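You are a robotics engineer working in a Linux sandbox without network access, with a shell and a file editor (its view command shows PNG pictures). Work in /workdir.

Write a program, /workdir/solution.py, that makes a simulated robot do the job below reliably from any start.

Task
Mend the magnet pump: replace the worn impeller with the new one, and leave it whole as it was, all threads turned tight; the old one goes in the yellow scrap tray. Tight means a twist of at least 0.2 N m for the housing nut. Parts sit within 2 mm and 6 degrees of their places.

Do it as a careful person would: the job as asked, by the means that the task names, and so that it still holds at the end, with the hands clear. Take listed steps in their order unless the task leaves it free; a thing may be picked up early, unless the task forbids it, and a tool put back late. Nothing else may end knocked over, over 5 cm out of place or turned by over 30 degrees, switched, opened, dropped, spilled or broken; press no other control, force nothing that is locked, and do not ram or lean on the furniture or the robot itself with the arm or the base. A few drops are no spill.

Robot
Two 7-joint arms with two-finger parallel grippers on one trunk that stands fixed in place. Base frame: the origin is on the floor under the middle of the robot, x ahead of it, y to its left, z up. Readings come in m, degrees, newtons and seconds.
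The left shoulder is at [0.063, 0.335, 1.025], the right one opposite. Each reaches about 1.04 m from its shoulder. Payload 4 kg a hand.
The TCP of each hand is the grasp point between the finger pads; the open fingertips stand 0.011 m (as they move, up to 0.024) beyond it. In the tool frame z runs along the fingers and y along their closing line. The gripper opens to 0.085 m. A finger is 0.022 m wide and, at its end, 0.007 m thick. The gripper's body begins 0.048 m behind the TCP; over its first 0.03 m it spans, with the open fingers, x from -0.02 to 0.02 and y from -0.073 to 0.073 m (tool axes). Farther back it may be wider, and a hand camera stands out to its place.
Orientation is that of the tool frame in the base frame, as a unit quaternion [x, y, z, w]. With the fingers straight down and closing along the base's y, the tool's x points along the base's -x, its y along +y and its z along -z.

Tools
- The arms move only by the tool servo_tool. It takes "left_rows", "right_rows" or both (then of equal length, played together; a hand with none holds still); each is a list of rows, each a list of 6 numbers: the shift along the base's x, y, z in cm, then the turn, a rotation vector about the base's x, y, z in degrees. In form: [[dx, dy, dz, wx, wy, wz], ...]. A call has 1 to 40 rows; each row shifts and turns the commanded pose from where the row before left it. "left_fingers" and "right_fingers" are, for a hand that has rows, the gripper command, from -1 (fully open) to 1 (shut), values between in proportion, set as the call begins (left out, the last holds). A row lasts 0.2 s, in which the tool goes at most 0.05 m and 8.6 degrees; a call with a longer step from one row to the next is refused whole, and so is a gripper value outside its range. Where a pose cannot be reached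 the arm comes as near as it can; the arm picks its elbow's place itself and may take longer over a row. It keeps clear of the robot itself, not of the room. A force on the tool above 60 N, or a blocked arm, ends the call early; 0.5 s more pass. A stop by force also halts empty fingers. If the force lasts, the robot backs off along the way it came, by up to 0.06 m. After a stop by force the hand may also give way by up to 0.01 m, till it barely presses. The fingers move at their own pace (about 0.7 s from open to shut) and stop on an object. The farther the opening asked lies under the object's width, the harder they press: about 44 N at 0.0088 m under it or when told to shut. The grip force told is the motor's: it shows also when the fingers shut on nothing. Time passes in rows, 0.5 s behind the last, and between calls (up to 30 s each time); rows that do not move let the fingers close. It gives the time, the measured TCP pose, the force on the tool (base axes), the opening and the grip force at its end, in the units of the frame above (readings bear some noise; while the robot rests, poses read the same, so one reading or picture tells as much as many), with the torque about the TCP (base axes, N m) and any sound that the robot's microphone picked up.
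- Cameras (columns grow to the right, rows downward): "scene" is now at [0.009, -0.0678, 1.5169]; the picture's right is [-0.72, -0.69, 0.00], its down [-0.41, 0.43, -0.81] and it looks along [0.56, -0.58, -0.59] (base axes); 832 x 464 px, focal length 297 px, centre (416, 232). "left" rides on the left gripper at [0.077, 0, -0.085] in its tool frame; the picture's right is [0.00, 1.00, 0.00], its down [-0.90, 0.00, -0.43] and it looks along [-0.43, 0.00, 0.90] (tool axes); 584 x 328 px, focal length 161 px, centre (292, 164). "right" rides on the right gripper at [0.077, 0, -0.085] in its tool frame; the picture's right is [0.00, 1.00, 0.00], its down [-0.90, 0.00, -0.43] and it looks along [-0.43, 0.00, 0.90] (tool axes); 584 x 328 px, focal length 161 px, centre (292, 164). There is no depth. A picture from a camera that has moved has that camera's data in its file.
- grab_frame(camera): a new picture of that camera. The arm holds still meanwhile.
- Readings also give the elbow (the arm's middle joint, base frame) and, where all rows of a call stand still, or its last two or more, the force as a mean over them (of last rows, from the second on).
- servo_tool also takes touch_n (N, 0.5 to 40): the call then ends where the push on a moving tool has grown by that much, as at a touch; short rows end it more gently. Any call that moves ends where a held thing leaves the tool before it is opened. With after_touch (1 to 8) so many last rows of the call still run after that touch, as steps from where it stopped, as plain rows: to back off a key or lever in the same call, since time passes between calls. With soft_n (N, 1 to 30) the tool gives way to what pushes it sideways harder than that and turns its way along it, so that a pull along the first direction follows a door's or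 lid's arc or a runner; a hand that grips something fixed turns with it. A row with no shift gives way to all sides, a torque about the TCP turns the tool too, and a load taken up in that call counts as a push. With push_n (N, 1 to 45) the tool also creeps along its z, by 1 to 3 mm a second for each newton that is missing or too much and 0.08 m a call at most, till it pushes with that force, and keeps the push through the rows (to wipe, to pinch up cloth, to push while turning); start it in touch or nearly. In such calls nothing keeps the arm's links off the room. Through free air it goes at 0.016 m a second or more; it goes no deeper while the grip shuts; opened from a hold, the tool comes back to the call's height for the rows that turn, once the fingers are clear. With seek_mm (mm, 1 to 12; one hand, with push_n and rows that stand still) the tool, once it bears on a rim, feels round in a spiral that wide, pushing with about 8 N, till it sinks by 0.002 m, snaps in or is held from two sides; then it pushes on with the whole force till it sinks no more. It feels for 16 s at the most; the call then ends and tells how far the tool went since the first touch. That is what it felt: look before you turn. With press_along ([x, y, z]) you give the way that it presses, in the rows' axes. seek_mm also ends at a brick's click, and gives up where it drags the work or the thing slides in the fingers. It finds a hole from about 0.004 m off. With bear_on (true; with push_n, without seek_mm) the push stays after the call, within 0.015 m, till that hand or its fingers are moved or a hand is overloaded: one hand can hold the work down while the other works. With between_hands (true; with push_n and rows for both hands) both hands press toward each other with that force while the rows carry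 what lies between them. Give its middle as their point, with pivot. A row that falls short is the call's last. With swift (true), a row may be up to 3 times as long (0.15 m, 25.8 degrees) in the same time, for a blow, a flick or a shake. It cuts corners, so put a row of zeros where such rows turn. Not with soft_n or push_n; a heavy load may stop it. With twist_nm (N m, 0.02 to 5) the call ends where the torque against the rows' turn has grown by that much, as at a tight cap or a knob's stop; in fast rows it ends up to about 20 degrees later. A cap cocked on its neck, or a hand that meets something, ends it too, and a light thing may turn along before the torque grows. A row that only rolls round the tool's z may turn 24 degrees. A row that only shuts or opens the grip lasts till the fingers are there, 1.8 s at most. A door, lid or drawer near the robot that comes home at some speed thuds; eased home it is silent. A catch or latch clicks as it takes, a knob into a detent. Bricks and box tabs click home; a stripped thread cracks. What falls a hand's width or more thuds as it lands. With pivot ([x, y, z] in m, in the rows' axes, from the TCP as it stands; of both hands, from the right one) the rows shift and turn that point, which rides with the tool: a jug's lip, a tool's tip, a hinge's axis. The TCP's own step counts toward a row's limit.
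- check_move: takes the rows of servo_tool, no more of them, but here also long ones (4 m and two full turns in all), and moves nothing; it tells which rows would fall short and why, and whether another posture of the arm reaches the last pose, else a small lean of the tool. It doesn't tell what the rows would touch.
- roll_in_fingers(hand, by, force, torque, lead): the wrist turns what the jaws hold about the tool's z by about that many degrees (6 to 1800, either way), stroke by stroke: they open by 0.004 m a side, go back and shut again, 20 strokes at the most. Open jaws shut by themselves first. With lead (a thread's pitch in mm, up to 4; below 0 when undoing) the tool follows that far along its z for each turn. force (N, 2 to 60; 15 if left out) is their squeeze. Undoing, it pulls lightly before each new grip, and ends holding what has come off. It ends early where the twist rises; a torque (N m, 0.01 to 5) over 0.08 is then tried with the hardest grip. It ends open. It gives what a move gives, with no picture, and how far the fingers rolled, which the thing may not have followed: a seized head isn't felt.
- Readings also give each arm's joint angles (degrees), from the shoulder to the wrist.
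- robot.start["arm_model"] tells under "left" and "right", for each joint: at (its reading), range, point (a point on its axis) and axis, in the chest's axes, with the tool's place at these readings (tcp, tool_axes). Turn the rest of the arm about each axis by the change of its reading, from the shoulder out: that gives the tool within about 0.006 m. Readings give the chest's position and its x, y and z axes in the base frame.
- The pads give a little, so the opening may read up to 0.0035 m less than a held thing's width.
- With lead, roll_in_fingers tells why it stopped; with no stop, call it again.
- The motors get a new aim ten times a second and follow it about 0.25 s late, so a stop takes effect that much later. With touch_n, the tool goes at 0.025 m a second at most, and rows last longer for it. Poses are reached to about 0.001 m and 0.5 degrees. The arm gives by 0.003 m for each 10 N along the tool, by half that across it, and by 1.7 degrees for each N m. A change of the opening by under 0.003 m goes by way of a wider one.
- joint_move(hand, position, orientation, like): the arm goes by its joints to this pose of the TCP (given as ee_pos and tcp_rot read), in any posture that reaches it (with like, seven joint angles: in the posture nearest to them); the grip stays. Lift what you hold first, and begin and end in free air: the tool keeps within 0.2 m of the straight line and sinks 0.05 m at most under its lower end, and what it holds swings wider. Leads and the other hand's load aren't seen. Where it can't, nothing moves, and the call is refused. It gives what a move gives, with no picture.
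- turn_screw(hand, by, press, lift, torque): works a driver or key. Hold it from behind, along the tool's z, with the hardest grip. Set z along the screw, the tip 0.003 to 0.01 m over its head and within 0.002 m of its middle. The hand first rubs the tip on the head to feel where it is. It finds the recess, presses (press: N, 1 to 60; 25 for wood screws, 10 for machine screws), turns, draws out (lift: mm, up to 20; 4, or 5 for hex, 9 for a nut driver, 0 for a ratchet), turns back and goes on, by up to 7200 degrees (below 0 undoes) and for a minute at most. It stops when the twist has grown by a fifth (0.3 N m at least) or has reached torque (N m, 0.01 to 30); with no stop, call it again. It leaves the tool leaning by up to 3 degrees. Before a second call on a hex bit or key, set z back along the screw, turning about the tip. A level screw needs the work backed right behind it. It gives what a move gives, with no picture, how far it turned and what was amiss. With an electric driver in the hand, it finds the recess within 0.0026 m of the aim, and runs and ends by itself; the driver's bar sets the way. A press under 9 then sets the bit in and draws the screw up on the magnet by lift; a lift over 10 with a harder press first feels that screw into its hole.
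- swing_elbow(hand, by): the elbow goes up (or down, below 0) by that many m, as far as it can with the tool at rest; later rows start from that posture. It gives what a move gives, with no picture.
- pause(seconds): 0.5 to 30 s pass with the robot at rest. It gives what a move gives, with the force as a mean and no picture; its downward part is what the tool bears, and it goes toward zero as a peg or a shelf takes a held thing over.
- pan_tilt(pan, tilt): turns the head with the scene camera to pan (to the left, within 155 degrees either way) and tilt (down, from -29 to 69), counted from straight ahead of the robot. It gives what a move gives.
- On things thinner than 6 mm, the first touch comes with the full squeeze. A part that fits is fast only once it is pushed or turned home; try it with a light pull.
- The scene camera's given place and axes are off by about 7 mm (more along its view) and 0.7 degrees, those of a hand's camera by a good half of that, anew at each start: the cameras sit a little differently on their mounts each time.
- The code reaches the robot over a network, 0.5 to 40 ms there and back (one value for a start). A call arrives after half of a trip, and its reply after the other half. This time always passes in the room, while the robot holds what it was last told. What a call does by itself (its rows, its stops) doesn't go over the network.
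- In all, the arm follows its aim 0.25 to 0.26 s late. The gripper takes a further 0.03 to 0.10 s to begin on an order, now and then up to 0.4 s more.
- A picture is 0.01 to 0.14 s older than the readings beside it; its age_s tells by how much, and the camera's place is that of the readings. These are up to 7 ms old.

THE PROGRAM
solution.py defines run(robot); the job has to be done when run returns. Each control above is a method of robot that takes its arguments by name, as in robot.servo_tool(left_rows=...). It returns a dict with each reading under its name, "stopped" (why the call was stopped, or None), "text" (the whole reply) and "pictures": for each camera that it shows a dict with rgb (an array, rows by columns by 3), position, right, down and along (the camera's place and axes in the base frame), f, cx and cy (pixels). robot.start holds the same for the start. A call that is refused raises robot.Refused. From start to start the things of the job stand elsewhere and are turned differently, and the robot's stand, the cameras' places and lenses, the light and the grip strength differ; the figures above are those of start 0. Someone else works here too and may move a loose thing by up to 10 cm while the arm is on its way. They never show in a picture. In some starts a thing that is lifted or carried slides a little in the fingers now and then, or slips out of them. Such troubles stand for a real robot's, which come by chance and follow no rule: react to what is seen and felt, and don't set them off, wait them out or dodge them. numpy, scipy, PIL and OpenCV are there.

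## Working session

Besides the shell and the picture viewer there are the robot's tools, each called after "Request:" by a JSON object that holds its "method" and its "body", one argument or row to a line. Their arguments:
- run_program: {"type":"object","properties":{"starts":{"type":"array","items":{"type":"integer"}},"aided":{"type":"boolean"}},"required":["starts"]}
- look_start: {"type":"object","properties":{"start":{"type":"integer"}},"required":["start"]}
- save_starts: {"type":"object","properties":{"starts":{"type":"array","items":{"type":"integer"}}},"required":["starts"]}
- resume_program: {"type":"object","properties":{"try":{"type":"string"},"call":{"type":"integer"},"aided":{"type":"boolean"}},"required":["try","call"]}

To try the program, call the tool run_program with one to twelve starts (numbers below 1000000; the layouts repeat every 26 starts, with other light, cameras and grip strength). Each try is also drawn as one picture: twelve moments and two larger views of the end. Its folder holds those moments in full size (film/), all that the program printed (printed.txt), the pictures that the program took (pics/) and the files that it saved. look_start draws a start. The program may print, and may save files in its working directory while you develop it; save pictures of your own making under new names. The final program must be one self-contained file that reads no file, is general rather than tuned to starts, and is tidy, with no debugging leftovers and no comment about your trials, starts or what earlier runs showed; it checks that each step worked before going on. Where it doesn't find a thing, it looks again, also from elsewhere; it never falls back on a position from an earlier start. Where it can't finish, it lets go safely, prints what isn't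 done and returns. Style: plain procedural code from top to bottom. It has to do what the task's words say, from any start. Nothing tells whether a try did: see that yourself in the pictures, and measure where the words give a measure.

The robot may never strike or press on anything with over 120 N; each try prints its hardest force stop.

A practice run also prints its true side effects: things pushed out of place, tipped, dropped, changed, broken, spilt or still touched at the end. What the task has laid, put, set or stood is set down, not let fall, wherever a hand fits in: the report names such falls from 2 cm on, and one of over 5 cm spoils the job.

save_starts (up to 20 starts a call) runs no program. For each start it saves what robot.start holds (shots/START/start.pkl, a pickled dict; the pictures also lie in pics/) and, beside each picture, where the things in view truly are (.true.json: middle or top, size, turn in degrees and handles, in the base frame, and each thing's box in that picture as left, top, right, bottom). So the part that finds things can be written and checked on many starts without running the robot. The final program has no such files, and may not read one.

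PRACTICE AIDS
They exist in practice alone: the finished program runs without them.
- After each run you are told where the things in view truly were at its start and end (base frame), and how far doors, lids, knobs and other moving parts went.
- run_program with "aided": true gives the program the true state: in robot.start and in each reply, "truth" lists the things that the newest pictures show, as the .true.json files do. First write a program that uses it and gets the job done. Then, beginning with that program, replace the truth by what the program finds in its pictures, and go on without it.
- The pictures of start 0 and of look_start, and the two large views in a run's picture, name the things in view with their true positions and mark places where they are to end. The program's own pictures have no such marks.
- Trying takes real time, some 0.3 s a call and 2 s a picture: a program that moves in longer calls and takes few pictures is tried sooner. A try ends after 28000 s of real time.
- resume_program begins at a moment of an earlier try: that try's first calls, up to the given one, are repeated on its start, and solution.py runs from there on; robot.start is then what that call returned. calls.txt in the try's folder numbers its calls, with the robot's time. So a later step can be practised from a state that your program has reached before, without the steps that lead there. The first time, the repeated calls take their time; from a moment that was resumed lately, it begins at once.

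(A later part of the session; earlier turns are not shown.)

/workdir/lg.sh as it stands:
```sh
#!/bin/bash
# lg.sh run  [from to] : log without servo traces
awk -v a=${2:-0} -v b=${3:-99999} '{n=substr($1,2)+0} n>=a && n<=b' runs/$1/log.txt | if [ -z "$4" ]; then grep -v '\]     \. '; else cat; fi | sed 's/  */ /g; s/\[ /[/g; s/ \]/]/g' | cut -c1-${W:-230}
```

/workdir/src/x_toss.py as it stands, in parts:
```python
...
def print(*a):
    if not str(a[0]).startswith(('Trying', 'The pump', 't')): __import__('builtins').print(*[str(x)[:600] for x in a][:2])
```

Request:
{"method": "run_program", "body": {
  "starts": [0,2,3,5,7,8,9,11,13,14,15,17],
  "aided": true
}}

```text
start 0: the program ran to its end; ended at 915 s after 468 calls; force stops 0; side effects: none; picture: runs/020_start0/film.png
truly, at the start (base frame, m): new impeller middle [0.86, -0.292, 0.747], turned 144.0 degrees; pump housing middle [0.702, -0.21, 0.813], turned -90.0 degrees; housing nut middle [0.76, -0.21, 0.805], turned -90.0 degrees; housing nut middle [0.693, -0.163, 0.805], turned -90.0 degrees; housing nut middle [0.693, -0.257, 0.805], turned -90.0 degrees; yellow scrap tray top [0.592, -0.385, 0.729], turned 32.0 degrees; crown ring middle [0.575, 0.15, 0.734], turned -90.0 degrees; tailing jaw middle [0.67, 0.155, 0.739], turned -90.0 degrees; line feeder middle [0.59, 0.257, 0.759], turned -90.0 degrees; scrap tray middle [0.592, -0.385, 0.74], turned 32.0 degrees; drive shaft middle [0.59, 0.33, 0.799], turned -90.0 degrees; winch drum middle [0.805, 0.145, 0.765], turned -90.0 degrees
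truly, at the end (base frame, m): new impeller middle [0.86, -0.292, 0.747], turned 144.0 degrees; pump housing middle [0.619, -0.14, 0.751], turned 163.0 degrees; housing nut middle [0.763, -0.35, 0.739], turned -55.0 degrees; housing nut middle [0.647, -0.074, 0.739], turned -37.0 degrees; housing nut middle [0.737, -0.426, 0.739], turned -54.0 degrees; worn impeller middle [0.71, -0.21, 0.779], turned -90.0 degrees; yellow scrap tray top [0.592, -0.385, 0.729], turned 32.0 degrees; scrap tray middle [0.592, -0.385, 0.74], turned 32.0 degrees; drive shaft middle [0.59, 0.33, 0.799], turned -90.0 degrees; crown ring middle [0.575, 0.15, 0.734], turned -90.0 degrees; tailing jaw middle [0.67, 0.155, 0.739], turned -90.0 degrees; winch drum middle [0.805, 0.145, 0.765], turned -90.0 degrees; line feeder middle [0.59, 0.257, 0.759], turned -90.0 degrees; winch parts block middle [0.59, 0.34, 0.748], turned -90.0 degrees
housing ['housing: the housing lies where the hand cannot take it']

start 2: the program ran to its end; ended at 1269 s after 714 calls; force stops 0; side effects: none; picture: runs/020_start2/film.png
truly, at the start (base frame, m): new impeller middle [0.712, 0.01, 0.747], turned -157.0 degrees; pump housing middle [0.702, -0.16, 0.813], turned -90.0 degrees; housing nut middle [0.76, -0.16, 0.805], turned -90.0 degrees; housing nut middle [0.693, -0.113, 0.805], turned -90.0 degrees; housing nut middle [0.693, -0.207, 0.805], turned -90.0 degrees; yellow scrap tray top [0.651, -0.366, 0.729], turned 66.0 degrees; crown ring middle [0.575, 0.2, 0.734], turned -90.0 degrees; line feeder middle [0.59, 0.307, 0.759], turned -90.0 degrees; drive shaft middle [0.59, 0.38, 0.799], turned -90.0 degrees; tailing jaw middle [0.67, 0.205, 0.739], turned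 -90.0 degrees; scrap tray middle [0.651, -0.366, 0.74], turned 66.0 degrees; winch parts block middle [0.59, 0.39, 0.748], turned -90.0 degrees
truly, at the end (base frame, m): new impeller middle [0.712, 0.01, 0.747], turned -157.0 degrees; pump housing middle [0.702, -0.16, 0.813], turned -90.0 degrees; housing nut middle [0.595, -0.035, 0.737], turned -151.0 degrees; housing nut middle [0.693, -0.113, 0.805], turned -90.0 degrees; housing nut middle [0.693, -0.207, 0.805], turned -90.0 degrees; yellow scrap tray top [0.651, -0.366, 0.729], turned 66.0 degrees; crown ring middle [0.575, 0.2, 0.734], turned -90.0 degrees; tailing jaw middle [0.67, 0.205, 0.739], turned -90.0 degrees; drive shaft middle [0.59, 0.38, 0.799], turned -90.0 degrees; winch drum middle [0.805, 0.195, 0.765], turned -90.0 degrees; line feeder middle [0.59, 0.307, 0.759], turned -90.0 degrees; scrap tray middle [0.651, -0.366, 0.74], turned 66.0 degrees; gear pin middle [0.59, 0.43, 0.742], turned -90.0 degrees; winch parts block middle [0.59, 0.39, 0.748], turned -90.0 degrees
first nut [356, 'first nut: the first nut could not be stood up']

start 3: the program ran to its end; ended at 1354 s after 779 calls; force stops 0; side effects: none; picture: runs/020_start3/film.png
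truly, at the start (base frame, m): new impeller middle [0.714, -0.003, 0.747], turned 51.0 degrees; pump housing middle [0.702, -0.16, 0.813], turned -90.0 degrees; housing nut middle [0.76, -0.16, 0.805], turned -90.0 degrees; housing nut middle [0.693, -0.113, 0.805], turned -90.0 degrees; housing nut middle [0.693, -0.207, 0.805], turned -90.0 degrees; yellow scrap tray top [0.75, -0.35, 0.729], turned -90.0 degrees; crown ring middle [0.575, 0.2, 0.734], turned -90.0 degrees; tailing jaw middle [0.67, 0.205, 0.739], turned -90.0 degrees; line feeder middle [0.59, 0.307, 0.759], turned -90.0 degrees; drive shaft middle [0.59, 0.38, 0.799], turned -90.0 degrees; winch drum middle [0.805, 0.195, 0.765], turned -90.0 degrees; winch parts block middle [0.59, 0.39, 0.748], turned -90.0 degrees
truly, at the end (base frame, m): new impeller middle [0.608, -0.27, 0.748], turned -8.0 degrees; pump housing middle [0.702, -0.16, 0.813], turned -90.0 degrees; housing nut middle [0.607, -0.002, 0.739], turned -133.0 degrees; housing nut middle [0.693, -0.113, 0.805], turned -90.0 degrees; housing nut middle [0.693, -0.207, 0.805], turned -90.0 degrees; yellow scrap tray top [0.751, -0.353, 0.729], turned -89.0 degrees; crown ring middle [0.575, 0.2, 0.734], turned -90.0 degrees; tailing jaw middle [0.67, 0.205, 0.739], turned -90.0 degrees; winch drum middle [0.805, 0.195, 0.765], turned -90.0 degrees; drive shaft middle [0.59, 0.38, 0.799], turned -90.0 degrees; line feeder middle [0.59, 0.307, 0.759], turned -90.0 degrees; gear pin middle [0.59, 0.43, 0.742], turned -90.0 degrees; winch parts block middle [0.59, 0.39, 0.748], turned -90.0 degrees
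new impeller ['new impeller: the new impeller is not where it was', 290]

start 5: the program ran to its end; ended at 1336 s after 710 calls; force stops 0; side effects: none; picture: runs/020_start5/film.png
truly, at the start (base frame, m): new impeller middle [0.532, -0.323, 0.747], turned -113.0 degrees; pump housing middle [0.702, -0.16, 0.813], turned -90.0 degrees; housing nut middle [0.76, -0.16, 0.805], turned -90.0 degrees; housing nut middle [0.693, -0.113, 0.805], turned -90.0 degrees; housing nut middle [0.693, -0.207, 0.805], turned -90.0 degrees; yellow scrap tray top [0.75, -0.35, 0.729], turned -90.0 degrees; crown ring middle [0.575, 0.2, 0.734], turned -90.0 degrees; tailing jaw middle [0.67, 0.205, 0.739], turned -90.0 degrees; scrap tray middle [0.75, -0.35, 0.74], turned -90.0 degrees; line feeder middle [0.59, 0.307, 0.759], turned -90.0 degrees; drive shaft middle [0.59, 0.38, 0.799], turned -90.0 degrees; winch drum middle [0.805, 0.195, 0.765], turned -90.0 degrees
truly, at the end (base frame, m): new impeller middle [0.528, -0.325, 0.747], turned -117.0 degrees; pump housing middle [0.582, -0.295, 0.753], turned 19.0 degrees; housing nut middle [0.687, -0.01, 0.739], turned -13.0 degrees; housing nut middle [0.615, -0.039, 0.739], turned -44.0 degrees; housing nut middle [0.627, -0.295, 0.739], turned -37.0 degrees; worn impeller middle [0.709, -0.16, 0.779], turned -92.0 degrees; yellow scrap tray top [0.751, -0.362, 0.729], turned -90.0 degrees; scrap tray middle [0.751, -0.362, 0.74], turned -90.0 degrees; drive shaft middle [0.59, 0.38, 0.799], turned -90.0 degrees; line feeder middle [0.59, 0.307, 0.759], turned -90.0 degrees; winch parts block middle [0.59, 0.39, 0.748], turned -90.0 degrees
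housing [57, 50, 73, 45, 73, 43, 'housing: the arm did not get where it was sent']

start 7: the program ran to its end; ended at 592 s after 293 calls; force stops 0; side effects: none; picture: runs/020_start7/film.png
truly, at the start (base frame, m): new impeller middle [0.57, -0.35, 0.747], turned -17.0 degrees; pump housing middle [0.702, -0.26, 0.813], turned -90.0 degrees; housing nut middle [0.76, -0.26, 0.805], turned -90.0 degrees; housing nut middle [0.693, -0.213, 0.805], turned -90.0 degrees; housing nut middle [0.693, -0.307, 0.805], turned -90.0 degrees; yellow scrap tray top [0.702, -0.468, 0.729], turned -21.0 degrees; crown ring middle [0.575, 0.1, 0.734], turned -90.0 degrees; line feeder middle [0.59, 0.207, 0.759], turned -90.0 degrees; tailing jaw middle [0.67, 0.105, 0.739], turned -90.0 degrees; scrap tray middle [0.702, -0.468, 0.74], turned -21.0 degrees; drive shaft middle [0.59, 0.28, 0.799], turned -90.0 degrees; winch drum middle [0.805, 0.095, 0.765], turned -90.0 degrees; winch parts block middle [0.59, 0.29, 0.748], turned -90.0 degrees
truly, at the end (base frame, m): new impeller middle [0.57, -0.35, 0.747], turned -17.0 degrees; pump housing middle [0.699, -0.467, 0.773], turned -108.0 degrees; housing nut middle [0.727, -0.109, 0.739], turned -28.0 degrees; housing nut middle [0.647, -0.126, 0.739], turned -27.0 degrees; housing nut middle [0.672, -0.057, 0.739], turned -19.0 degrees; worn impeller middle [0.71, -0.26, 0.779], turned -90.0 degrees; yellow scrap tray top [0.703, -0.469, 0.729], turned -22.0 degrees; scrap tray middle [0.703, -0.469, 0.74], turned -22.0 degrees; leaflet middle [0.995, -0.35, 0.858], turned -88.0 degrees; drive shaft middle [0.59, 0.28, 0.799], turned -90.0 degrees; winch parts block middle [0.59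, 0.29, 0.748], turned -90.0 degrees; line feeder middle [0.59, 0.207, 0.759], turned -90.0 degrees
housing ['housing: the housing slipped out of the fingers']

start 8: the program ran to its end; ended at 1086 s after 641 calls; force stops 0; side effects: none; picture: runs/020_start8/film.png
truly, at the start (base frame, m): new impeller middle [0.608, -0.4, 0.747], turned 77.0 degrees; pump housing middle [0.702, -0.16, 0.813], turned -90.0 degrees; housing nut middle [0.76, -0.16, 0.805], turned -90.0 degrees; housing nut middle [0.693, -0.113, 0.805], turned -90.0 degrees; housing nut middle [0.693, -0.207, 0.805], turned -90.0 degrees; yellow scrap tray top [0.75, -0.35, 0.729], turned -90.0 degrees; crown ring middle [0.575, 0.2, 0.734], turned -90.0 degrees; line feeder middle [0.59, 0.307, 0.759], turned -90.0 degrees
truly, at the end (base frame, m): new impeller middle [0.608, -0.4, 0.747], turned 77.0 degrees; pump housing middle [0.702, -0.16, 0.813], turned -90.0 degrees; housing nut middle [0.685, -0.009, 0.737], turned -153.0 degrees; housing nut middle [0.693, -0.113, 0.805], turned -90.0 degrees; housing nut middle [0.693, -0.207, 0.805], turned -90.0 degrees; yellow scrap tray top [0.75, -0.35, 0.729], turned -90.0 degrees; tailing jaw middle [0.67, 0.205, 0.739], turned -90.0 degrees; winch drum middle [0.805, 0.195, 0.765], turned -90.0 degrees; crown ring middle [0.575, 0.2, 0.734], turned -90.0 degrees; drive shaft middle [0.59, 0.38, 0.799], turned -90.0 degrees; line feeder middle [0.59, 0.307, 0.759], turned -90.0 degrees; scrap tray middle [0.75, -0.35, 0.74], turned -90.0 degrees; winch parts block middle [0.59, 0.39, 0.748], turned -90.0 degrees; leaflet middle [1.018, -0.239, 0.858], turned -76.0 degrees
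first nut [258, 39, 160, 'first nut: the first nut could not be stood up']

start 9: the program crashed; ended at 1301 s after 746 calls; force stops 0; side effects: none; picture: runs/020_start9/film.png
truly, at the start (base frame, m): new impeller middle [0.767, -0.29, 0.747], turned 21.0 degrees; pump housing middle [0.702, -0.16, 0.813], turned -90.0 degrees; housing nut middle [0.76, -0.16, 0.805], turned -90.0 degrees; housing nut middle [0.693, -0.113, 0.805], turned -90.0 degrees; housing nut middle [0.693, -0.207, 0.805], turned -90.0 degrees; yellow scrap tray top [0.616, -0.307, 0.729], turned 124.0 degrees; scrap tray middle [0.616, -0.307, 0.74], turned 124.0 degrees; crown ring middle [0.575, 0.2, 0.734], turned -90.0 degrees; line feeder middle [0.59, 0.307, 0.759], turned -90.0 degrees; tailing jaw middle [0.67, 0.205, 0.739], turned -90.0 degrees; drive shaft middle [0.59, 0.38, 0.799], turned -90.0 degrees
truly, at the end (base frame, m): new impeller middle [0.991, -0.066, 0.749], turned -174.0 degrees; pump housing middle [0.702, -0.16, 0.813], turned -90.0 degrees; housing nut middle [0.736, -0.428, 0.739], turned 17.0 degrees; housing nut middle [0.693, -0.113, 0.805], turned -90.0 degrees; housing nut middle [0.693, -0.207, 0.805], turned -90.0 degrees; yellow scrap tray top [0.615, -0.308, 0.729], turned 124.0 degrees; scrap tray middle [0.615, -0.308, 0.74], turned 124.0 degrees; leaflet middle [0.982, -0.281, 0.858], turned -81.0 degrees; drive shaft middle [0.59, 0.38, 0.799], turned -90.0 degrees; line feeder middle [0.59, 0.307, 0.759], turned -90.0 degrees; winch parts block middle [0.59, 0.39, 0.748], turned -90.0 degrees
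new impeller ['new impeller: the new impeller was not found', 205, 170, 164]
Traceback (most recent call last):
  File "solution.py", line 1497, in run
    withdraw(robot)
    ~~~~~~~~^^^^^^^
  File "solution.py", line 1472, in withdraw
    persist(robot, put_aside)
    ~~~~~~~^^^^^^^^^^^^^^^^^^
  File "solution.py", line 1444, in persist
    return step(robot, *name)
  File "solution.py", line 1216, in put_aside
    spot = free_spot()
  File "solution.py", line 814, in free_spot
    radius, heights = shape_of(S['held'])['radius'], height_map()
                      ~~~~~~~~^^^^^^^^^^^
  File "solution.py", line 156, in shape_of
    return SHAPES[kind_of(name)]
                  ~~~~~~~^^^^^^
  File "solution.py", line 152, in kind_of
    return name.split()[-1]
           ^^^^^^^^^^
AttributeError: 'NoneType' object has no attribute 'split'

start 11: the program ran to its end; ended at 835 s after 387 calls; force stops 0; side effects: none; picture: runs/020_start11/film.png
truly, at the start (base frame, m): new impeller middle [0.778, -0.139, 0.747], turned 16.0 degrees; pump housing middle [0.702, -0.26, 0.813], turned -90.0 degrees; housing nut middle [0.76, -0.26, 0.805], turned -90.0 degrees; housing nut middle [0.693, -0.213, 0.805], turned -90.0 degrees; housing nut middle [0.693, -0.307, 0.805], turned -90.0 degrees; yellow scrap tray top [0.738, -0.437, 0.729], turned -86.0 degrees; crown ring middle [0.575, 0.1, 0.734], turned -90.0 degrees; line feeder middle [0.59, 0.207, 0.759], turned -90.0 degrees; tailing jaw middle [0.67, 0.105, 0.739], turned -90.0 degrees; drive shaft middle [0.59, 0.28, 0.799], turned -90.0 degrees; winch drum middle [0.805, 0.095, 0.765], turned -90.0 degrees
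truly, at the end (base frame, m): new impeller middle [0.776, 0.171, 0.748], turned -34.0 degrees; pump housing middle [0.702, -0.26, 0.813], turned -90.0 degrees; housing nut middle [0.677, -0.061, 0.739], turned 34.0 degrees; housing nut middle [0.693, -0.213, 0.805], turned -90.0 degrees; housing nut middle [0.693, -0.307, 0.805], turned -90.0 degrees; yellow scrap tray top [0.738, -0.437, 0.729], turned -86.0 degrees; winch drum middle [0.828, 0.09, 0.765], turned -94.0 degrees; tailing jaw middle [0.686, 0.103, 0.739], turned -92.0 degrees; line feeder middle [0.59, 0.207, 0.759], turned -90.0 degrees; drive shaft middle [0.59, 0.28, 0.799], turned -90.0 degrees; crown ring middle [0.575, 0.1, 0.734], turned -90.0 degrees; winch parts block middle [0.59, 0.29, 0.748], turned -90.0 degrees; gear pin middle [0.59, 0.33, 0.742], turned -90.0 degrees; leaflet middle [1.044, 0.29, 0.858], turned -90.0 degrees; roller cage middle [0.705, 0.475, 0.736], turned -90.0 degrees; thrust ring middle [0.805, 0.475, 0.729], turned -90.0 degrees
first nut ['first nut: the first nut slipped out of the fingers', 'new impeller: the new impeller could not be reached']

start 13: the program ran to its end; ended at 1251 s after 687 calls; force stops 0; side effects: mp impeller on the floor; picture: runs/020_start13/film.png
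truly, at the start (base frame, m): new impeller middle [0.595, -0.137, 0.747], turned -108.0 degrees; pump housing middle [0.702, -0.16, 0.813], turned -90.0 degrees; housing nut middle [0.76, -0.16, 0.805], turned -90.0 degrees; housing nut middle [0.693, -0.113, 0.805], turned -90.0 degrees; housing nut middle [0.693, -0.207, 0.805], turned -90.0 degrees; yellow scrap tray top [0.75, -0.35, 0.729], turned -90.0 degrees; crown ring middle [0.575, 0.2, 0.734], turned -90.0 degrees; tailing jaw middle [0.67, 0.205, 0.739], turned -90.0 degrees; line feeder middle [0.59, 0.307, 0.759], turned -90.0 degrees; drive shaft middle [0.59, 0.38, 0.799], turned -90.0 degrees
truly, at the end (base frame, m): new impeller middle [0.283, -0.527, 0.023], turned 175.0 degrees; pump housing middle [0.702, -0.16, 0.813], turned -90.0 degrees; housing nut middle [0.597, -0.291, 0.739], turned 152.0 degrees; housing nut middle [0.693, -0.113, 0.805], turned -90.0 degrees; housing nut middle [0.693, -0.207, 0.805], turned -90.0 degrees; yellow scrap tray top [0.75, -0.352, 0.729], turned -89.0 degrees; scrap tray middle [0.75, -0.352, 0.74], turned -89.0 degrees; drive shaft middle [0.59, 0.38, 0.799], turned -90.0 degrees; leaflet middle [0.939, -0.18, 0.858], turned -94.0 degrees; line feeder middle [0.59, 0.307, 0.759], turned -90.0 degrees; gear pin middle [0.59, 0.43, 0.742], turned -90.0 degrees; winch parts block middle [0.59, 0.39, 0.748], turned -90.0 degrees
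new impeller [579, 47, 'new impeller: the new impeller was not found', 135]

start 14: the program ran to its end; ended at 1543 s after 859 calls; force stops 0; side effects: mp scrap was pushed out of place; picture: runs/020_start14/film.png
truly, at the start (base frame, m): new impeller middle [0.698, 0.003, 0.747], turned -75.0 degrees; pump housing middle [0.702, -0.16, 0.813], turned -90.0 degrees; housing nut middle [0.76, -0.16, 0.805], turned -90.0 degrees; housing nut middle [0.693, -0.113, 0.805], turned -90.0 degrees; housing nut middle [0.693, -0.207, 0.805], turned -90.0 degrees; yellow scrap tray top [0.713, -0.325, 0.729], turned -4.0 degrees; crown ring middle [0.575, 0.2, 0.734], turned -90.0 degrees; scrap tray middle [0.713, -0.325, 0.74], turned -4.0 degrees; line feeder middle [0.59, 0.307, 0.759], turned -90.0 degrees; tailing jaw middle [0.67, 0.205, 0.739], turned -90.0 degrees
truly, at the end (base frame, m): new impeller middle [0.701, -0.633, 0.748], turned -69.0 degrees; pump housing middle [0.702, -0.16, 0.813], turned -90.0 degrees; housing nut middle [0.596, -0.266, 0.739], turned -37.0 degrees; housing nut middle [0.693, -0.113, 0.805], turned -90.0 degrees; housing nut middle [0.693, -0.207, 0.805], turned -90.0 degrees; yellow scrap tray top [0.554, -0.692, 0.729], turned -22.0 degrees; drive shaft middle [0.59, 0.38, 0.799], turned -90.0 degrees; line feeder middle [0.59, 0.307, 0.759], turned -90.0 degrees; gear pin middle [0.59, 0.43, 0.742], turned -90.0 degrees; winch parts block middle [0.59, 0.39, 0.748], turned -90.0 degrees
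new impeller [323, 'new impeller: the new impeller is not where it was', 206]

start 15: the program ran to its end; ended at 1216 s after 709 calls; force stops 0; side effects: mp impeller on the floor; mp impeller was dropped, not set down; picture: runs/020_start15/film.png
truly, at the start (base frame, m): new impeller middle [0.624, -0.331, 0.747], turned -170.0 degrees; pump housing middle [0.702, -0.16, 0.813], turned -90.0 degrees; housing nut middle [0.76, -0.16, 0.805], turned -90.0 degrees; housing nut middle [0.693, -0.113, 0.805], turned -90.0 degrees; housing nut middle [0.693, -0.207, 0.805], turned -90.0 degrees; yellow scrap tray top [0.761, -0.318, 0.729], turned -107.0 degrees; crown ring middle [0.575, 0.2, 0.734], turned -90.0 degrees; tailing jaw middle [0.67, 0.205, 0.739], turned -90.0 degrees; line feeder middle [0.59, 0.307, 0.759], turned -90.0 degrees; winch drum middle [0.805, 0.195, 0.765], turned -90.0 degrees; drive shaft middle [0.59, 0.38, 0.799], turned -90.0 degrees
truly, at the end (base frame, m): new impeller middle [0.168, -0.282, 0.023], turned 127.0 degrees; pump housing middle [0.702, -0.16, 0.813], turned -90.0 degrees; housing nut middle [0.76, -0.16, 0.805], turned -90.0 degrees; housing nut middle [0.693, -0.113, 0.805], turned -90.0 degrees; housing nut middle [0.693, -0.207, 0.805], turned -90.0 degrees; worn impeller middle [0.71, -0.16, 0.779], turned -90.0 degrees; yellow scrap tray top [0.772, -0.333, 0.729], turned -108.0 degrees; scrap tray middle [0.772, -0.333, 0.74], turned -108.0 degrees; leaflet middle [0.989, -0.276, 0.858], turned -88.0 degrees; drive shaft middle [0.59, 0.38, 0.799], turned -90.0 degrees; winch drum middle [0.805, 0.195, 0.765], turned -90.0 degrees; tailing jaw middle [0.67, 0.205, 0.739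], turned -90.0 degrees; line feeder middle [0.59, 0.307, 0.759], turned -90.0 degrees; crown ring middle [0.575, 0.2, 0.734], turned -90.0 degrees; gear pin middle [0.59, 0.43, 0.742], turned -90.0 degrees; winch parts block middle [0.59, 0.39, 0.748], turned -90.0 degrees
new impeller [159, 44, 153, 251, 308, 44, 'new impeller: the new impeller was not found']

start 17: the program ran to its end; ended at 834 s after 422 calls; force stops 0; side effects: none; picture: runs/020_start17/film.png
truly, at the start (base frame, m): new impeller middle [0.622, -0.361, 0.747], turned 24.0 degrees; pump housing middle [0.702, -0.16, 0.813], turned -90.0 degrees; housing nut middle [0.76, -0.16, 0.805], turned -90.0 degrees; housing nut middle [0.693, -0.113, 0.805], turned -90.0 degrees; housing nut middle [0.693, -0.207, 0.805], turned -90.0 degrees; yellow scrap tray top [0.75, -0.35, 0.729], turned -90.0 degrees; crown ring middle [0.575, 0.2, 0.734], turned -90.0 degrees; scrap tray middle [0.75, -0.35, 0.74], turned -90.0 degrees; tailing jaw middle [0.67, 0.205, 0.739], turned -90.0 degrees; line feeder middle [0.59, 0.307, 0.759], turned -90.0 degrees; drive shaft middle [0.59, 0.38, 0.799], turned -90.0 degrees
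truly, at the end (base frame, m): new impeller middle [0.728, -0.516, 0.748], turned 13.0 degrees; pump housing middle [0.702, -0.16, 0.813], turned -90.0 degrees; housing nut middle [0.753, -0.26, 0.737], turned -7.0 degrees; housing nut middle [0.693, -0.113, 0.805], turned -90.0 degrees; housing nut middle [0.693, -0.207, 0.805], turned -90.0 degrees; worn impeller middle [0.71, -0.16, 0.779], turned -90.0 degrees; yellow scrap tray top [0.749, -0.351, 0.729], turned -89.0 degrees; leaflet middle [0.976, -0.154, 0.858], turned -92.0 degrees; scrap tray middle [0.749, -0.351, 0.74], turned -89.0 degrees; drive shaft middle [0.59, 0.38, 0.799], turned -90.0 degrees; winch drum middle [0.805, 0.195, 0.765], turned -90.0 degrees; tailing jaw middle [0.67, 0.205, 0.739], turned -90.0 degrees; line feeder middle [0.59, 0.307, 0.759], turned -90.0 degrees; crown ring middle [0.575, 0.2, 0.734], turned -90.0 degrees; gear pin middle [0.59, 0.43, 0.742], turned -90.0 degrees; winch parts block middle [0.59, 0.39, 0.748], turned -90.0 degrees
first nut ['first nut: the first nut was not found', 'new impeller: the new impeller was not found']
```

```bash
cd /workdir && cat > ov.sh <<'E'
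#!/bin/bash
W=400 ./lg.sh $1 ${2:-0} ${3:-99999} | grep -E "DROP|found|MISHAP|REGAINED|GAVEUP|\] grasp|set down|POSTURE" | python3 -c "
import sys,re
for l in sys.stdin:
    l=re.sub(r'-?\d+\.\d{3,}',lambda m:('%.3f'%float(m[0]) if abs(float(m[0]))<1.2 else '%.0f'%float(m[0])),l.strip()); l=re.sub(r' turn .*','',l); l=re.sub(r'(first nut|new impeller|housing) ','',l)
    print(l[:150])"
E
chmod +x ov.sh; ./ov.sh 020_start2; echo; ./ov.sh 020_start8
```

```text
[33 61] found [0.712 0.010 0.725 0. 0. -15] ERR [0.4 -0.1 0.1] tilt 2/0
[113 258] set down [-0.9 0.8 0.526 0.115 -0.002 0.033] [0.631 -0.029 0.726 0.115 -0.002 178]
[115 261] grasp [0.631 -0.029 0.768 0. 0. 178] -30 [0. 0. -0.043 0. 0. -0.070]
[128 274] DROP [0.731 -0.114 0.867 -0.861 -14 177]
[133 279] POSTURE [45.7, 70.2, 95.9, 53.4, -78.7, 92.2, 7.0]
[147 309] found [0.737 -0.122 0.804 40 80 6] ERR [0. 0.1 0.9] tilt 90/90
[147 309] grasp [0.749 -0.131 0.823 7.47 -7 228] 32 [0.004 -0.015 -0.019 -89 -24 127]
[166 336] set down [1 1 0.476 -0.089 -0.240 -0.116] [0.625 -0.013 0.739 82 43 -40]
[180 361] found [0.626 -0.013 0.737 85 15 2] ERR [-0.3 0.8 0.8] tilt 86/90
[180 361] grasp [0.629 -0.027 0.757 0. 0. 190] -18 [0. -0.015 -0.021 -86 0. 173]
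[195 383] set down [0.113 0.030 1.050 0.028 -0.111 0.190] [0.62 -0.011 0.737 76 41 21]
[209 408] found [0.621 -0.011 0.737 78 41 22] ERR [-0.3 -0.4 0.8] tilt 88/90
[209 408] grasp [0.628 -0.024 0.757 0. 0. 208] -0.323 [-0. -0.015 -0.020 -88 -0. 174]
[211 415] MISHAP the is not where it was
[227 442] found [0.661 0.086 0.732 70 4 3] ERR [-0. 0.9 0.5] tilt 71/73
[227 442] grasp [0.659 0.063 0.756 2 -14 98] -115 [0.022 0.000 -0.025 -0. -70. -105]
[242 467] set down [0.542 0.044 0.836 -0.411 -0.042 0.015] [0.650 0.052 0.732 -58 -40 -161]
[280 537] found [0.648 0.052 0.731 -55 -44 10] ERR [-0.4 -0.3 -0.3] tilt 70/73
[280 537] grasp [0.635 0.069 0.754 -0.351 -0.279 -52] 94 [0.022 -0. -0.024 0. -70. 61]
[299 569] set down [0.705 0.251 0.013 -0.160 -0.304 -0.264] [0.628 0.084 0.731 57 39 -174]
[313 592] found [0.628 0.083 0.731 56 40 -177] ERR [-0.2 -0.1 0.6] tilt 69/73
[313 592] grasp [0.642 0.064 0.756 7 5 126] -88 [0.020 0. -0.028 0. -60. 57]
[332 617] set down [0.555 0.134 0.445 0.201 -0.025 0.408] [0.641 0.066 0.726 -0.113 -0.240 -89]
[334 619] grasp [0.641 0.066 0.768 0. 0. -146] 0.000 [0. 0. -0.043 0. 0. 57]
[344 631] REGAINED 356
[345 635] DROP [0.678 -0.116 0.853 30 -21 -67]
[428 787] found [0.543 -0.061 0.737 75 -48 -1] ERR [0.2 0.9 0.] tilt 89/90
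[428 787] grasp [0.521 -0.095 0.746 58 -37 -123] 30 [-0.006 -0. -0.040 0. 20. 121]
[433 798] MISHAP the is not where it was
[437 802] POSTURE [-9.8, 66.2, -9.9, 128.4, 55.4, -67.8, 18.1]
[493 917] found [0.544 -0.063 0.736 69 -49 12] ERR [0.6 -0.4 0.6] tilt 84/90
[493 917] grasp [0.534 -0.077 0.757 0. 0. 235] 27 [-0.017 0. -0.021 0. 84 138]
[512 945] set down [0.268 -2 1.056 0.353 -0.081 0.037] [0.588 -0.040 0.736 76 39 75]
[526 968] found [0.589 -0.041 0.738 78 38 6] ERR [0.3 -0.1 1.4] tilt 87/90
[526 968] grasp [0.595 -0.054 0.758 0. 0. 206] -1.175 [0. -0.015 -0.020 -87 0. 160]
[541 990] set down [-0.455 -0.231 2 -0.111 -0.027 -0.246] [0.588 -0.039 0.738 78 40 7]
[555 1016] found [0.587 -0.039 0.736 75 38 5] ERR [-0.1 -0.2 0.9] tilt 84/90
[555 1016] grasp [0.594 -0.052 0.758 0. 0. 207] -0.580 [-0. -0.015 -0.021 -84 -0. 158]
[570 1039] set down [-0.624 0.689 1 0.138 -0.085 -0.211] [0.588 -0.038 0.736 75 38.36 5]
[584 1064] found [0.587 -0.039 0.737 79 40 -3] ERR [-0.1 0.4 0.6] tilt 88/90
[584 1064] grasp [0.594 -0.052 0.757 0. 0. 207] -0.496 [-0. -0.015 -0.02 -88 -0. 150]
[603 1090] set down [-0.848 1.020 -0.371 0.027 -0.111 -0.078] [0.587 -0.034 0.736 79 41 -2]
[617 1115] found [0.588 -0.033 0.737 77 40 4] ERR [0. 0.2 0.8] tilt 87/90
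[617 1115] grasp [0.595 -0.046 0.757 0. 0. 208] -0.385 [0. -0.015 -0.021 -87 0. 157]
[636 1141] set down [-0.923 1 0.869 0.084 0.139 -0.345] [0.587 -0.029 0.737 77 40 4]
[650 1166] found [0.588 -0.030 0.737 77 39 4] ERR [-0.2 -0.3 0.7] tilt 86/90
[650 1166] grasp [0.595 -0.043 0.757 0. 0. 207] -1 [0. -0.015 -0.021 -86 0. 157]
[665 1189] set down [0.232 0.990 1.070 -0.195 -0.167 -0.260] [0.588 -0.026 0.737 76 40 5]
[679 1214] found [0.588 -0.026 0.737 76 41 -13] ERR [0. 0.5 0.6] tilt 86/90
[679 1214] grasp [0.595 -0.039 0.757 0. 0. 208] -0.614 [0. -0.015 -0.021 -86 0. 139]
[693 1232] GAVEUP RuntimeError('the could not be stood up')

[33 61] found [0.608 -0.400 0.725 0. 0. 22] ERR [-0.2 0.4 -0.4] tilt 0/0
[109 244] set down [1.008 0.960 -1 -0.173 -0.189 -0.058] [0.689 -0.009 0.723 -0.173 -0.189 -138]
[111 247] grasp [0.689 -0.009 0.767 0. 0. -138] 15 [0. 0. -0.043 0. 0. -0.083]
[121 258] DROP [0.772 -0.184 0.828 0.695 -3 177]
[138 286] found [0.872 -0.184 0.731 20 -69 -4] ERR [-0.1 0.2 -0.3] tilt 72/74
[138 286] grasp [0.845 -0.192 0.754 6 -21 -164] 6 [-0.018 0. -0.031 0. 50. 159]
[140 293] MISHAP the is not where it was
[156 321] found [0.872 -0.184 0.731 19 -68 2] ERR [-0.4 0. -0.6] tilt 71/74
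[156 321] grasp [0.849 -0.188 0.755 -5 -19 166] -25 [-0.011 -0.009 -0.030 -32 44 -170]
[161 333] MISHAP the is not where it was
[177 359] found [0.872 -0.184 0.730 20 -69 -14] ERR [-0.6 0.1 -1.1] tilt 72/74
[177 359] grasp [0.851 -0.197 0.753 26 -15 241] 51 [-0.007 0.012 -0.03 44 28 119]
[196 390] set down [-0.634 0.354 1 -0.463 -0.093 -0.242] [0.694 -0.022 0.731 -47 -24 -66.61]
[240 472] found [0.696 -0.025 0.731 -52 -52 -23] ERR [0.3 -0.4 -1.] tilt 74/74
[240 472] grasp [0.678 -0.007 0.753 -10 -10 -45] 107 [0.020 0. -0.028 -0. -60. 22]
[258 502] set down [0.463 -0.290 0.240 0.068 -0.299 0.017] [0.681 -0.006 0.725 0.054 -0.302 -146]
[260 505] grasp [0.680 -0.006 0.767 0. 0. -137] 15 [0. 0. -0.043 0. 0. -8]
[273 518] REGAINED 258
[274 521] DROP [0.751 -0.197 0.844 -0.409 -2 167]
[291 547] found [0.751 -0.196 0.79 -0.764 0.469 15] ERR [0.2 -0.2 -0.5] tilt 1/0
[291 547] grasp [0.751 -0.196 0.833 -0.764 0.469 133] -57 [0. 0. -0.043 -0. 0. -119]
[301 562] REGAINED 39
[302 565] DROP [0.695 -0.276 0.827 -12 -32 40]
[319 592] found [0.592 -0.242 0.754 180. 0. 98] ERR [-0.9 0.5 -0.2] tilt 179/180
[319 592] grasp [0.596 -0.249 0.765 22 12.5 120.] -69 [0.002 0. -0.014 -0. -155. 38]
[338 618] set down [1 -2 0.168 -0.052 0.065 -0.213] [0.582 -0.265 0.738 38 85 -165]
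[352 642] found [0.581 -0.261 0.736 35 81 14] ERR [-0.9 -0.1 -0.5] tilt 88/90
[352 642] grasp [0.605 -0.272 0.752 5 12 157] -30 [0.022 0. -0.022 0. -75. -143]
[371 668] set down [0.104 -0.052 0.600 0.077 0.085 0.135] [0.602 -0.257 0.732 75 8 -47]
[385 691] found [0.602 -0.257 0.730 70 7 -52] ERR [-0.7 0.2 -0.7] tilt 70/73
[385 691] grasp [0.605 -0.281 0.754 10 1.061 96] -89 [0.020 0. -0.028 0. -60. -149]
[399 713] set down [0.354 -0.347 -0.024 -0.240 -0.091 -0.158] [0.604 -0.282 0.725 -0.088 -0.162 7]
[401 715] grasp [0.604 -0.282 0.767 0. 0. -175] 0.000 [0. 0. -0.043 -0. -0. -178]
[410 726] REGAINED 160
[411 729] DROP [0.718 -0.166 0.877 0.154 -0.562 9]
[428 757] found [0.829 -0.280 0.738 79 46 13] ERR [0.2 1.1 0.6] tilt 92/90
[428 757] grasp [0.831 -0.295 0.756 5 -19 195] 13 [0.004 -0.015 -0.018 -94 -23 157]
[444 782] set down [0.992 -0.597 0.862 0.255 -0.201 0.204] [0.681 0.005 0.741 86 44 -10]
[458 809] found [0.689 0.006 0.737 87 17 6] ERR [-0.5 0.1 -0.2] tilt 89/90
[458 809] grasp [0.692 -0.011 0.756 0. 0. 281] 75 [-0.017 0. -0.020 -0. 89 84]
[473 834] set down [-0.079 0.544 0.508 0.238 0.392 0.154] [0.680 0.006 0.737 79 41 21]
[487 857] found [0.679 0.006 0.736 77 40 27] ERR [-0.9 -0.1 0.] tilt 87/90
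[487 857] grasp [0.687 -0.009 0.757 0. 0. 297] 90 [-0.017 -0. -0.020 -0. 87 89]
[503 878] set down [0.242 -1 0.907 0.060 0.098 0.280] [0.680 0.004 0.736 78 40 27]
[517 902] found [0.680 0.004 0.736 76 40 19] ERR [-0.9 0.2 -0.2] tilt 86/90
[517 902] grasp [0.688 -0.011 0.756 0. 0. 298] 91 [-0.017 -0. -0.021 0. 86 81.45]
[531 921] set down [-0.412 -0.353 0.651 -0.353 0.082 -0.049] [0.680 0.005 0.736 77 39 18]
[545 944] found [0.679 0.004 0.738 82 43 -3] ERR [-0.7 0.2 -0.2] tilt 93/90
[545 944] grasp [0.688 -0.011 0.756 0. 0. 298] 91 [-0.017 0. -0.019 0. 93 60]
[560 964] set down [-0.399 0.402 -0.527 0. 0. 0.121] [0.680 0.006 0.738 83 42.45 -3]
[574 988] found [0.680 0.005 0.736 78 38 6] ERR [-0.9 0.1 0.] tilt 87/90
[574 988] grasp [0.687 -0.010 0.757 0. 0. 296] 89 [-0.017 -0. -0.020 -0. 87 70]
[592 1011] set down [-0.468 0.462 0.976 0.218 0.135 0.100] [0.680 0.006 0.736 78 40 7]
[606 1034] found [0.680 0.006 0.736 78 40 9] ERR [-0.8 0.7 -0.2] tilt 88/90
[606 1034] grasp [0.687 -0.010 0.756 0. 0. 297] 90 [-0.017 -0. -0.020 0. 88 72]
[620 1049] GAVEUP RuntimeError('the could not be stood up')
```

```bash
cd /workdir && for s in 0 5 7 11 17; do echo "== $s"; ./ov.sh 020_start$s 34 | awk 'BEGIN{d=0} /DROP/{d=1} d' | head -n 42; done
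```

```text
== 0
[303 617] DROP [0.674 -0.187 0.834 3 -7 28]
[320 645] found [0.633 -0.153 0.779 -123 -64 -10] ERR [1.5 -3.1 4.1] tilt 139/139
[320 645] MISHAP the lies where the hand cannot take it
[324 653] POSTURE [-10.9, 62.8, -83.3, 67.9, 62.6, 94.2, 70.8]
[338 683] found [0.633 -0.153 0.778 -123 -62 -14] ERR [1.4 -1.9 3.3] tilt 138/139
[338 683] MISHAP the lies where the hand cannot take it
[354 711] found [0.633 -0.152 0.778 -122 -63 -11] ERR [0.9 -1.7 3.1] tilt 137/139
[354 711] MISHAP the lies where the hand cannot take it
[370 739] found [0.633 -0.153 0.779 -123 -62 -7] ERR [0.6 -1.9 4.3] tilt 138/139
[370 739] MISHAP the lies where the hand cannot take it
[386 767] found [0.633 -0.153 0.779 -124 -62 -12] ERR [1.7 -2.9 4.1] tilt 139/139
[386 767] MISHAP the lies where the hand cannot take it
[402 796] found [0.633 -0.153 0.779 -122 -63 -7] ERR [0.5 -1.9 4.1] tilt 138/139
[402 796] MISHAP the lies where the hand cannot take it
[418 824] found [0.633 -0.153 0.778 -121 -65 -8] ERR [0.5 -2. 3.6] tilt 137/139
[418 824] MISHAP the lies where the hand cannot take it
[434 852] found [0.633 -0.153 0.779 -122 -63 -10] ERR [1.1 -2.1 3.7] tilt 138/139
[434 852] MISHAP the lies where the hand cannot take it
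[450 880] found [0.633 -0.154 0.780 -124 -63 -10] ERR [1.5 -3.5 4.8] tilt 139/139
[450 880] MISHAP the lies where the hand cannot take it
[466 908] found [0.632 -0.153 0.778 -122 -63 -7] ERR [0.4 -1.7 3.9] tilt 137/139
[466 908] MISHAP the lies where the hand cannot take it
[466 908] GAVEUP RuntimeError(Mishap('the lies where the hand cannot take it'))
== 5
[273 586] DROP [0.733 -0.169 0.832 4 -6 31]
[296 627] found [0.729 -0.170 0.800 0.633 1 29] ERR [-0.3 0.1 -0.4] tilt 2/1
[296 627] grasp [0.730 -0.170 0.853 0.633 1 -151] 16 [0. 0. -0.053 0. 0. -180.]
[305 644] REGAINED 57
[306 646] DROP [0.730 -0.247 0.830 0.779 -5 11]
[323 674] found [0.733 -0.271 0.750 -15 0.137 12] ERR [0.3 -0.1 -0.1] tilt 15/15
[323 674] grasp [0.733 -0.257 0.802 -15 0.137 117] -70 [0. -0. -0.053 -0. 0. -105.]
[335 698] REGAINED 50
[336 702] DROP [0.781 -0.168 0.841 6 -12 103]
[353 729] found [0.812 -0.205 0.755 12 27 116] ERR [-0.2 0.3 -0.3] tilt 30/30
[353 729] grasp [0.831 -0.218 0.801 28.37 -13 -162] 10 [0.030 0. -0.041 -0. -42. -90.]
[368 760] set down [-0.089 0.684 -0.513 0.414 0.205 0.238] [0.608 0.075 0.725 0.252 0.086 127]
[370 762] grasp [0.608 0.075 0.778 0. 0. -53] 90 [0. 0. -0.053 -0. -0. -180.]
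[382 776] REGAINED 73
[383 781] DROP [0.715 -0.164 0.831 3 -6 23]
[400 808] found [0.714 -0.163 0.800 1.016 1.010 25] ERR [-0.4 -0.2 -0.7] tilt 1/1
[400 808] grasp [0.715 -0.164 0.853 1.016 1.010 -155] 11 [-0. 0. -0.053 0. 0. -180.]
[414 827] REGAINED 45
[415 830] DROP [0.739 -0.190 0.834 4 -11 21]
[432 857] found [0.759 -0.240 0.761 30 19 29] ERR [-0. 0.4 0.9] tilt 35/36
[432 857] grasp [0.773 -0.263 0.805 6 -4 132] -53 [0.025 -0. -0.046 -0. -33. -105.]
[451 888] set down [-0.574 0.093 -0.546 -0.197 -0.058 -0.175] [0.712 -0.59 0.725 -0.099 -0.095 53.51]
[453 891] grasp [0.711 -0.590 0.778 0. 0. -126.49] 75 [0. 0. -0.053 -0. -0. -180.]
[465 904] REGAINED 73
[466 907] DROP [0.780 -0.312 0.804 10 -11 39]
[483 934] found [0.779 -0.316 0.755 -0.156 0.193 42] ERR [0.3 0.1 0.3] tilt 0/0
[483 934] grasp [0.779 -0.316 0.808 2 -2 -138] 41 [0.002 0. -0.053 0. -3. -180.]
[492 952] REGAINED 43
[493 955] DROP [0.673 -0.200 0.836 0.886 -6 10]
[510 982] found [0.584 -0.302 0.775 0.100 -0.126 -71] ERR [-0.4 0.4 49.9] tilt 0/180
[510 982] grasp [0.584 -0.302 0.828 0.100 -0.126 109] -74 [0. 0. -0.053 -0. 0. 180.]
[519 1000] MISHAP the was not gripped well
[535 1024] found [0.584 -0.302 0.775 0.306 0.111 -71] ERR [-0.2 0.2 49.8] tilt 0/180
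[535 1024] grasp [0.585 -0.302 0.828 0.306 0.111 154] -29 [0. 0. -0.053 -0. -0. 135.]
[547 1042] MISHAP the was not gripped well
[563 1068] found [0.584 -0.302 0.775 -0.281 0.124 -71] ERR [-0.2 0.5 50.2] tilt 0/180
[563 1068] grasp [0.585 -0.302 0.828 -0.281 0.124 64] -119 [0. 0. -0.053 -0. -0. -135.]
[572 1085] MISHAP the was not gripped well
[588 1108] found [0.584 -0.302 0.775 0.167 0.059 -71] ERR [-0.3 0.2 50.2] tilt 0/180
[588 1108] grasp [0.584 -0.302 0.828 0.167 0.059 -161] 16 [0. 0. -0.053 0. -0. 90.]
[596 1126] MISHAP the was not gripped well
[612 1151] found [0.584 -0.302 0.775 -0.017 0.075 -71] ERR [-0.3 0.2 50.1] tilt 0/180
== 7
== 11
[127 266] DROP [0.743 -0.168 0.932 0.125 -5 30]
[198 415] found [0.793 0.184 0.754 35 -90 10] ERR [3. -0. 0.7] tilt 97/89
[198 415] grasp [0.748 0.166 0.754 26 -66 -159] -15 [-0.017 0. -0.046 0. 26. 169]
[202 429] MISHAP the could not be reached
[206 433] POSTURE [36.8, 70.7, -12.6, 79.9, 149.5, 48.1, -153.0]
[220 470] found [0.797 0.176 0.744 19 -76 -14] ERR [0.6 -0.3 0.4] tilt 78/75
[220 470] grasp [0.755 0.167 0.759 0.468 -42 -157] -13 [-0.023 0. -0.040 -0. 38. 137]
[224 486] MISHAP the could not be reached
[240 513] found [0.797 0.176 0.743 20 -74 -20] ERR [-0.1 -0.5 0.2] tilt 77/75
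[240 513] grasp [0.755 0.163 0.760 20 -34 -173] -29 [-0.024 0. -0.039 0. 40. 160]
[244 527] MISHAP the could not be reached
[260 555] found [0.797 0.176 0.745 20 -75 -17] ERR [0.4 -0.5 1.2] tilt 78/75
[260 555] grasp [0.755 0.163 0.760 20 -37 -174] -29 [-0.023 -0. -0.040 0. 38. 163]
[264 569] MISHAP the could not be reached
[280 596] found [0.797 0.176 0.744 18.99 -76 -5] ERR [0.4 -0.6 0.6] tilt 78/75
[280 596] grasp [0.755 0.163 0.760 20 -39 5] 150 [0.022 -0.000 -0.042 0. -36. -4]
[284 615] MISHAP the could not be reached
[300 639] found [0.797 0.176 0.743 20 -75 -8] ERR [0.5 -0.6 -0.] tilt 78/75
[300 639] grasp [0.771 0.158 0.759 48 -13 255] 40 [-0.004 0.021 -0.029 58 11 128]
[303 651] MISHAP the could not be reached
[319 678] found [0.797 0.176 0.744 20 -75 -15] ERR [0.3 -0.5 0.7] tilt 77/75
[319 678] grasp [0.749 0.164 0.758 14 -66 -152] -8 [-0.006 -0.000 -0.051 0. 10. 135]
[323 694] MISHAP the could not be reached
[327 698] POSTURE [74.4, 85.0, 61.2, 73.6, -15.2, -7.5, -42.2]
[341 731] found [0.797 0.176 0.744 20 -75 -20] ERR [0.1 -0.9 0.5] tilt 78/75
[341 731] grasp [0.754 0.163 0.759 20 -42 -175] -30 [-0.020 0. -0.043 0. 32. 160]
[345 747] MISHAP the could not be reached
[361 774] found [0.797 0.176 0.745 20 -75 -20] ERR [0.1 -0.6 1.2] tilt 78/75
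[361 774] grasp [0.765 0.165 0.763 21 -21 225] 10 [-0.017 0.014 -0.031 32 42 126]
[365 790] MISHAP the could not be reached
[381 816] found [0.797 0.176 0.744 21 -75 -22] ERR [0.6 -0.7 0.2] tilt 78/75
[381 816] grasp [0.766 0.158 0.757 52 -30 240] 26 [-0.004 0.018 -0.034 44 11 126]
[385 832] MISHAP the could not be reached
[385 832] GAVEUP RuntimeError(Mishap('the could not be reached'))
== 17
[128 273] DROP [0.746 -0.281 0.786 2 -3 -155]
[217 440] GAVEUP RuntimeError('the was not found')
[217 440] grasp [0.622 -0.361 0.778 0. 0. 177] 0.000 [0. 0. -0.053 -0. -0. 176]
[228 457] DROP [0.706 -0.178 0.865 0.700 -7 -2]
[245 485] found [0.85 -0.309 0.745 58 -46 -0.324] ERR [-0.3 0.3 3.] tilt 74/76
[245 485] grasp [0.822 -0.347 0.766 52 -28 -153] 29 [-0.009 0.002 -0.051 -0. 18. 158]
[250 500] MISHAP the is not where it was
[266 526] found [0.850 -0.309 0.744 58 -46 10] ERR [-0.4 -0. 1.4] tilt 74/76
[266 526] grasp [0.832 -0.324 0.765 -12 -16 142] -39 [0.003 -0.022 -0.022 -75 -7 -147]
[270 540] MISHAP the could not be reached
[286 566] found [0.859 -0.314 0.746 65 -37 -9] ERR [0. 0.5 3.3] tilt 75/75
[286 566] grasp [0.841 -0.335 0.767 0.024 -20. 180] 0.412 [-0.010 -0.021 -0.026 -60 26 158]
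[304 595] set down [1.192 -0.597 6 -0.211 -0.246 0.387] [0.744 -0.495 0.747 64 -17 -13]
[420 828] GAVEUP RuntimeError('the was not found')
```

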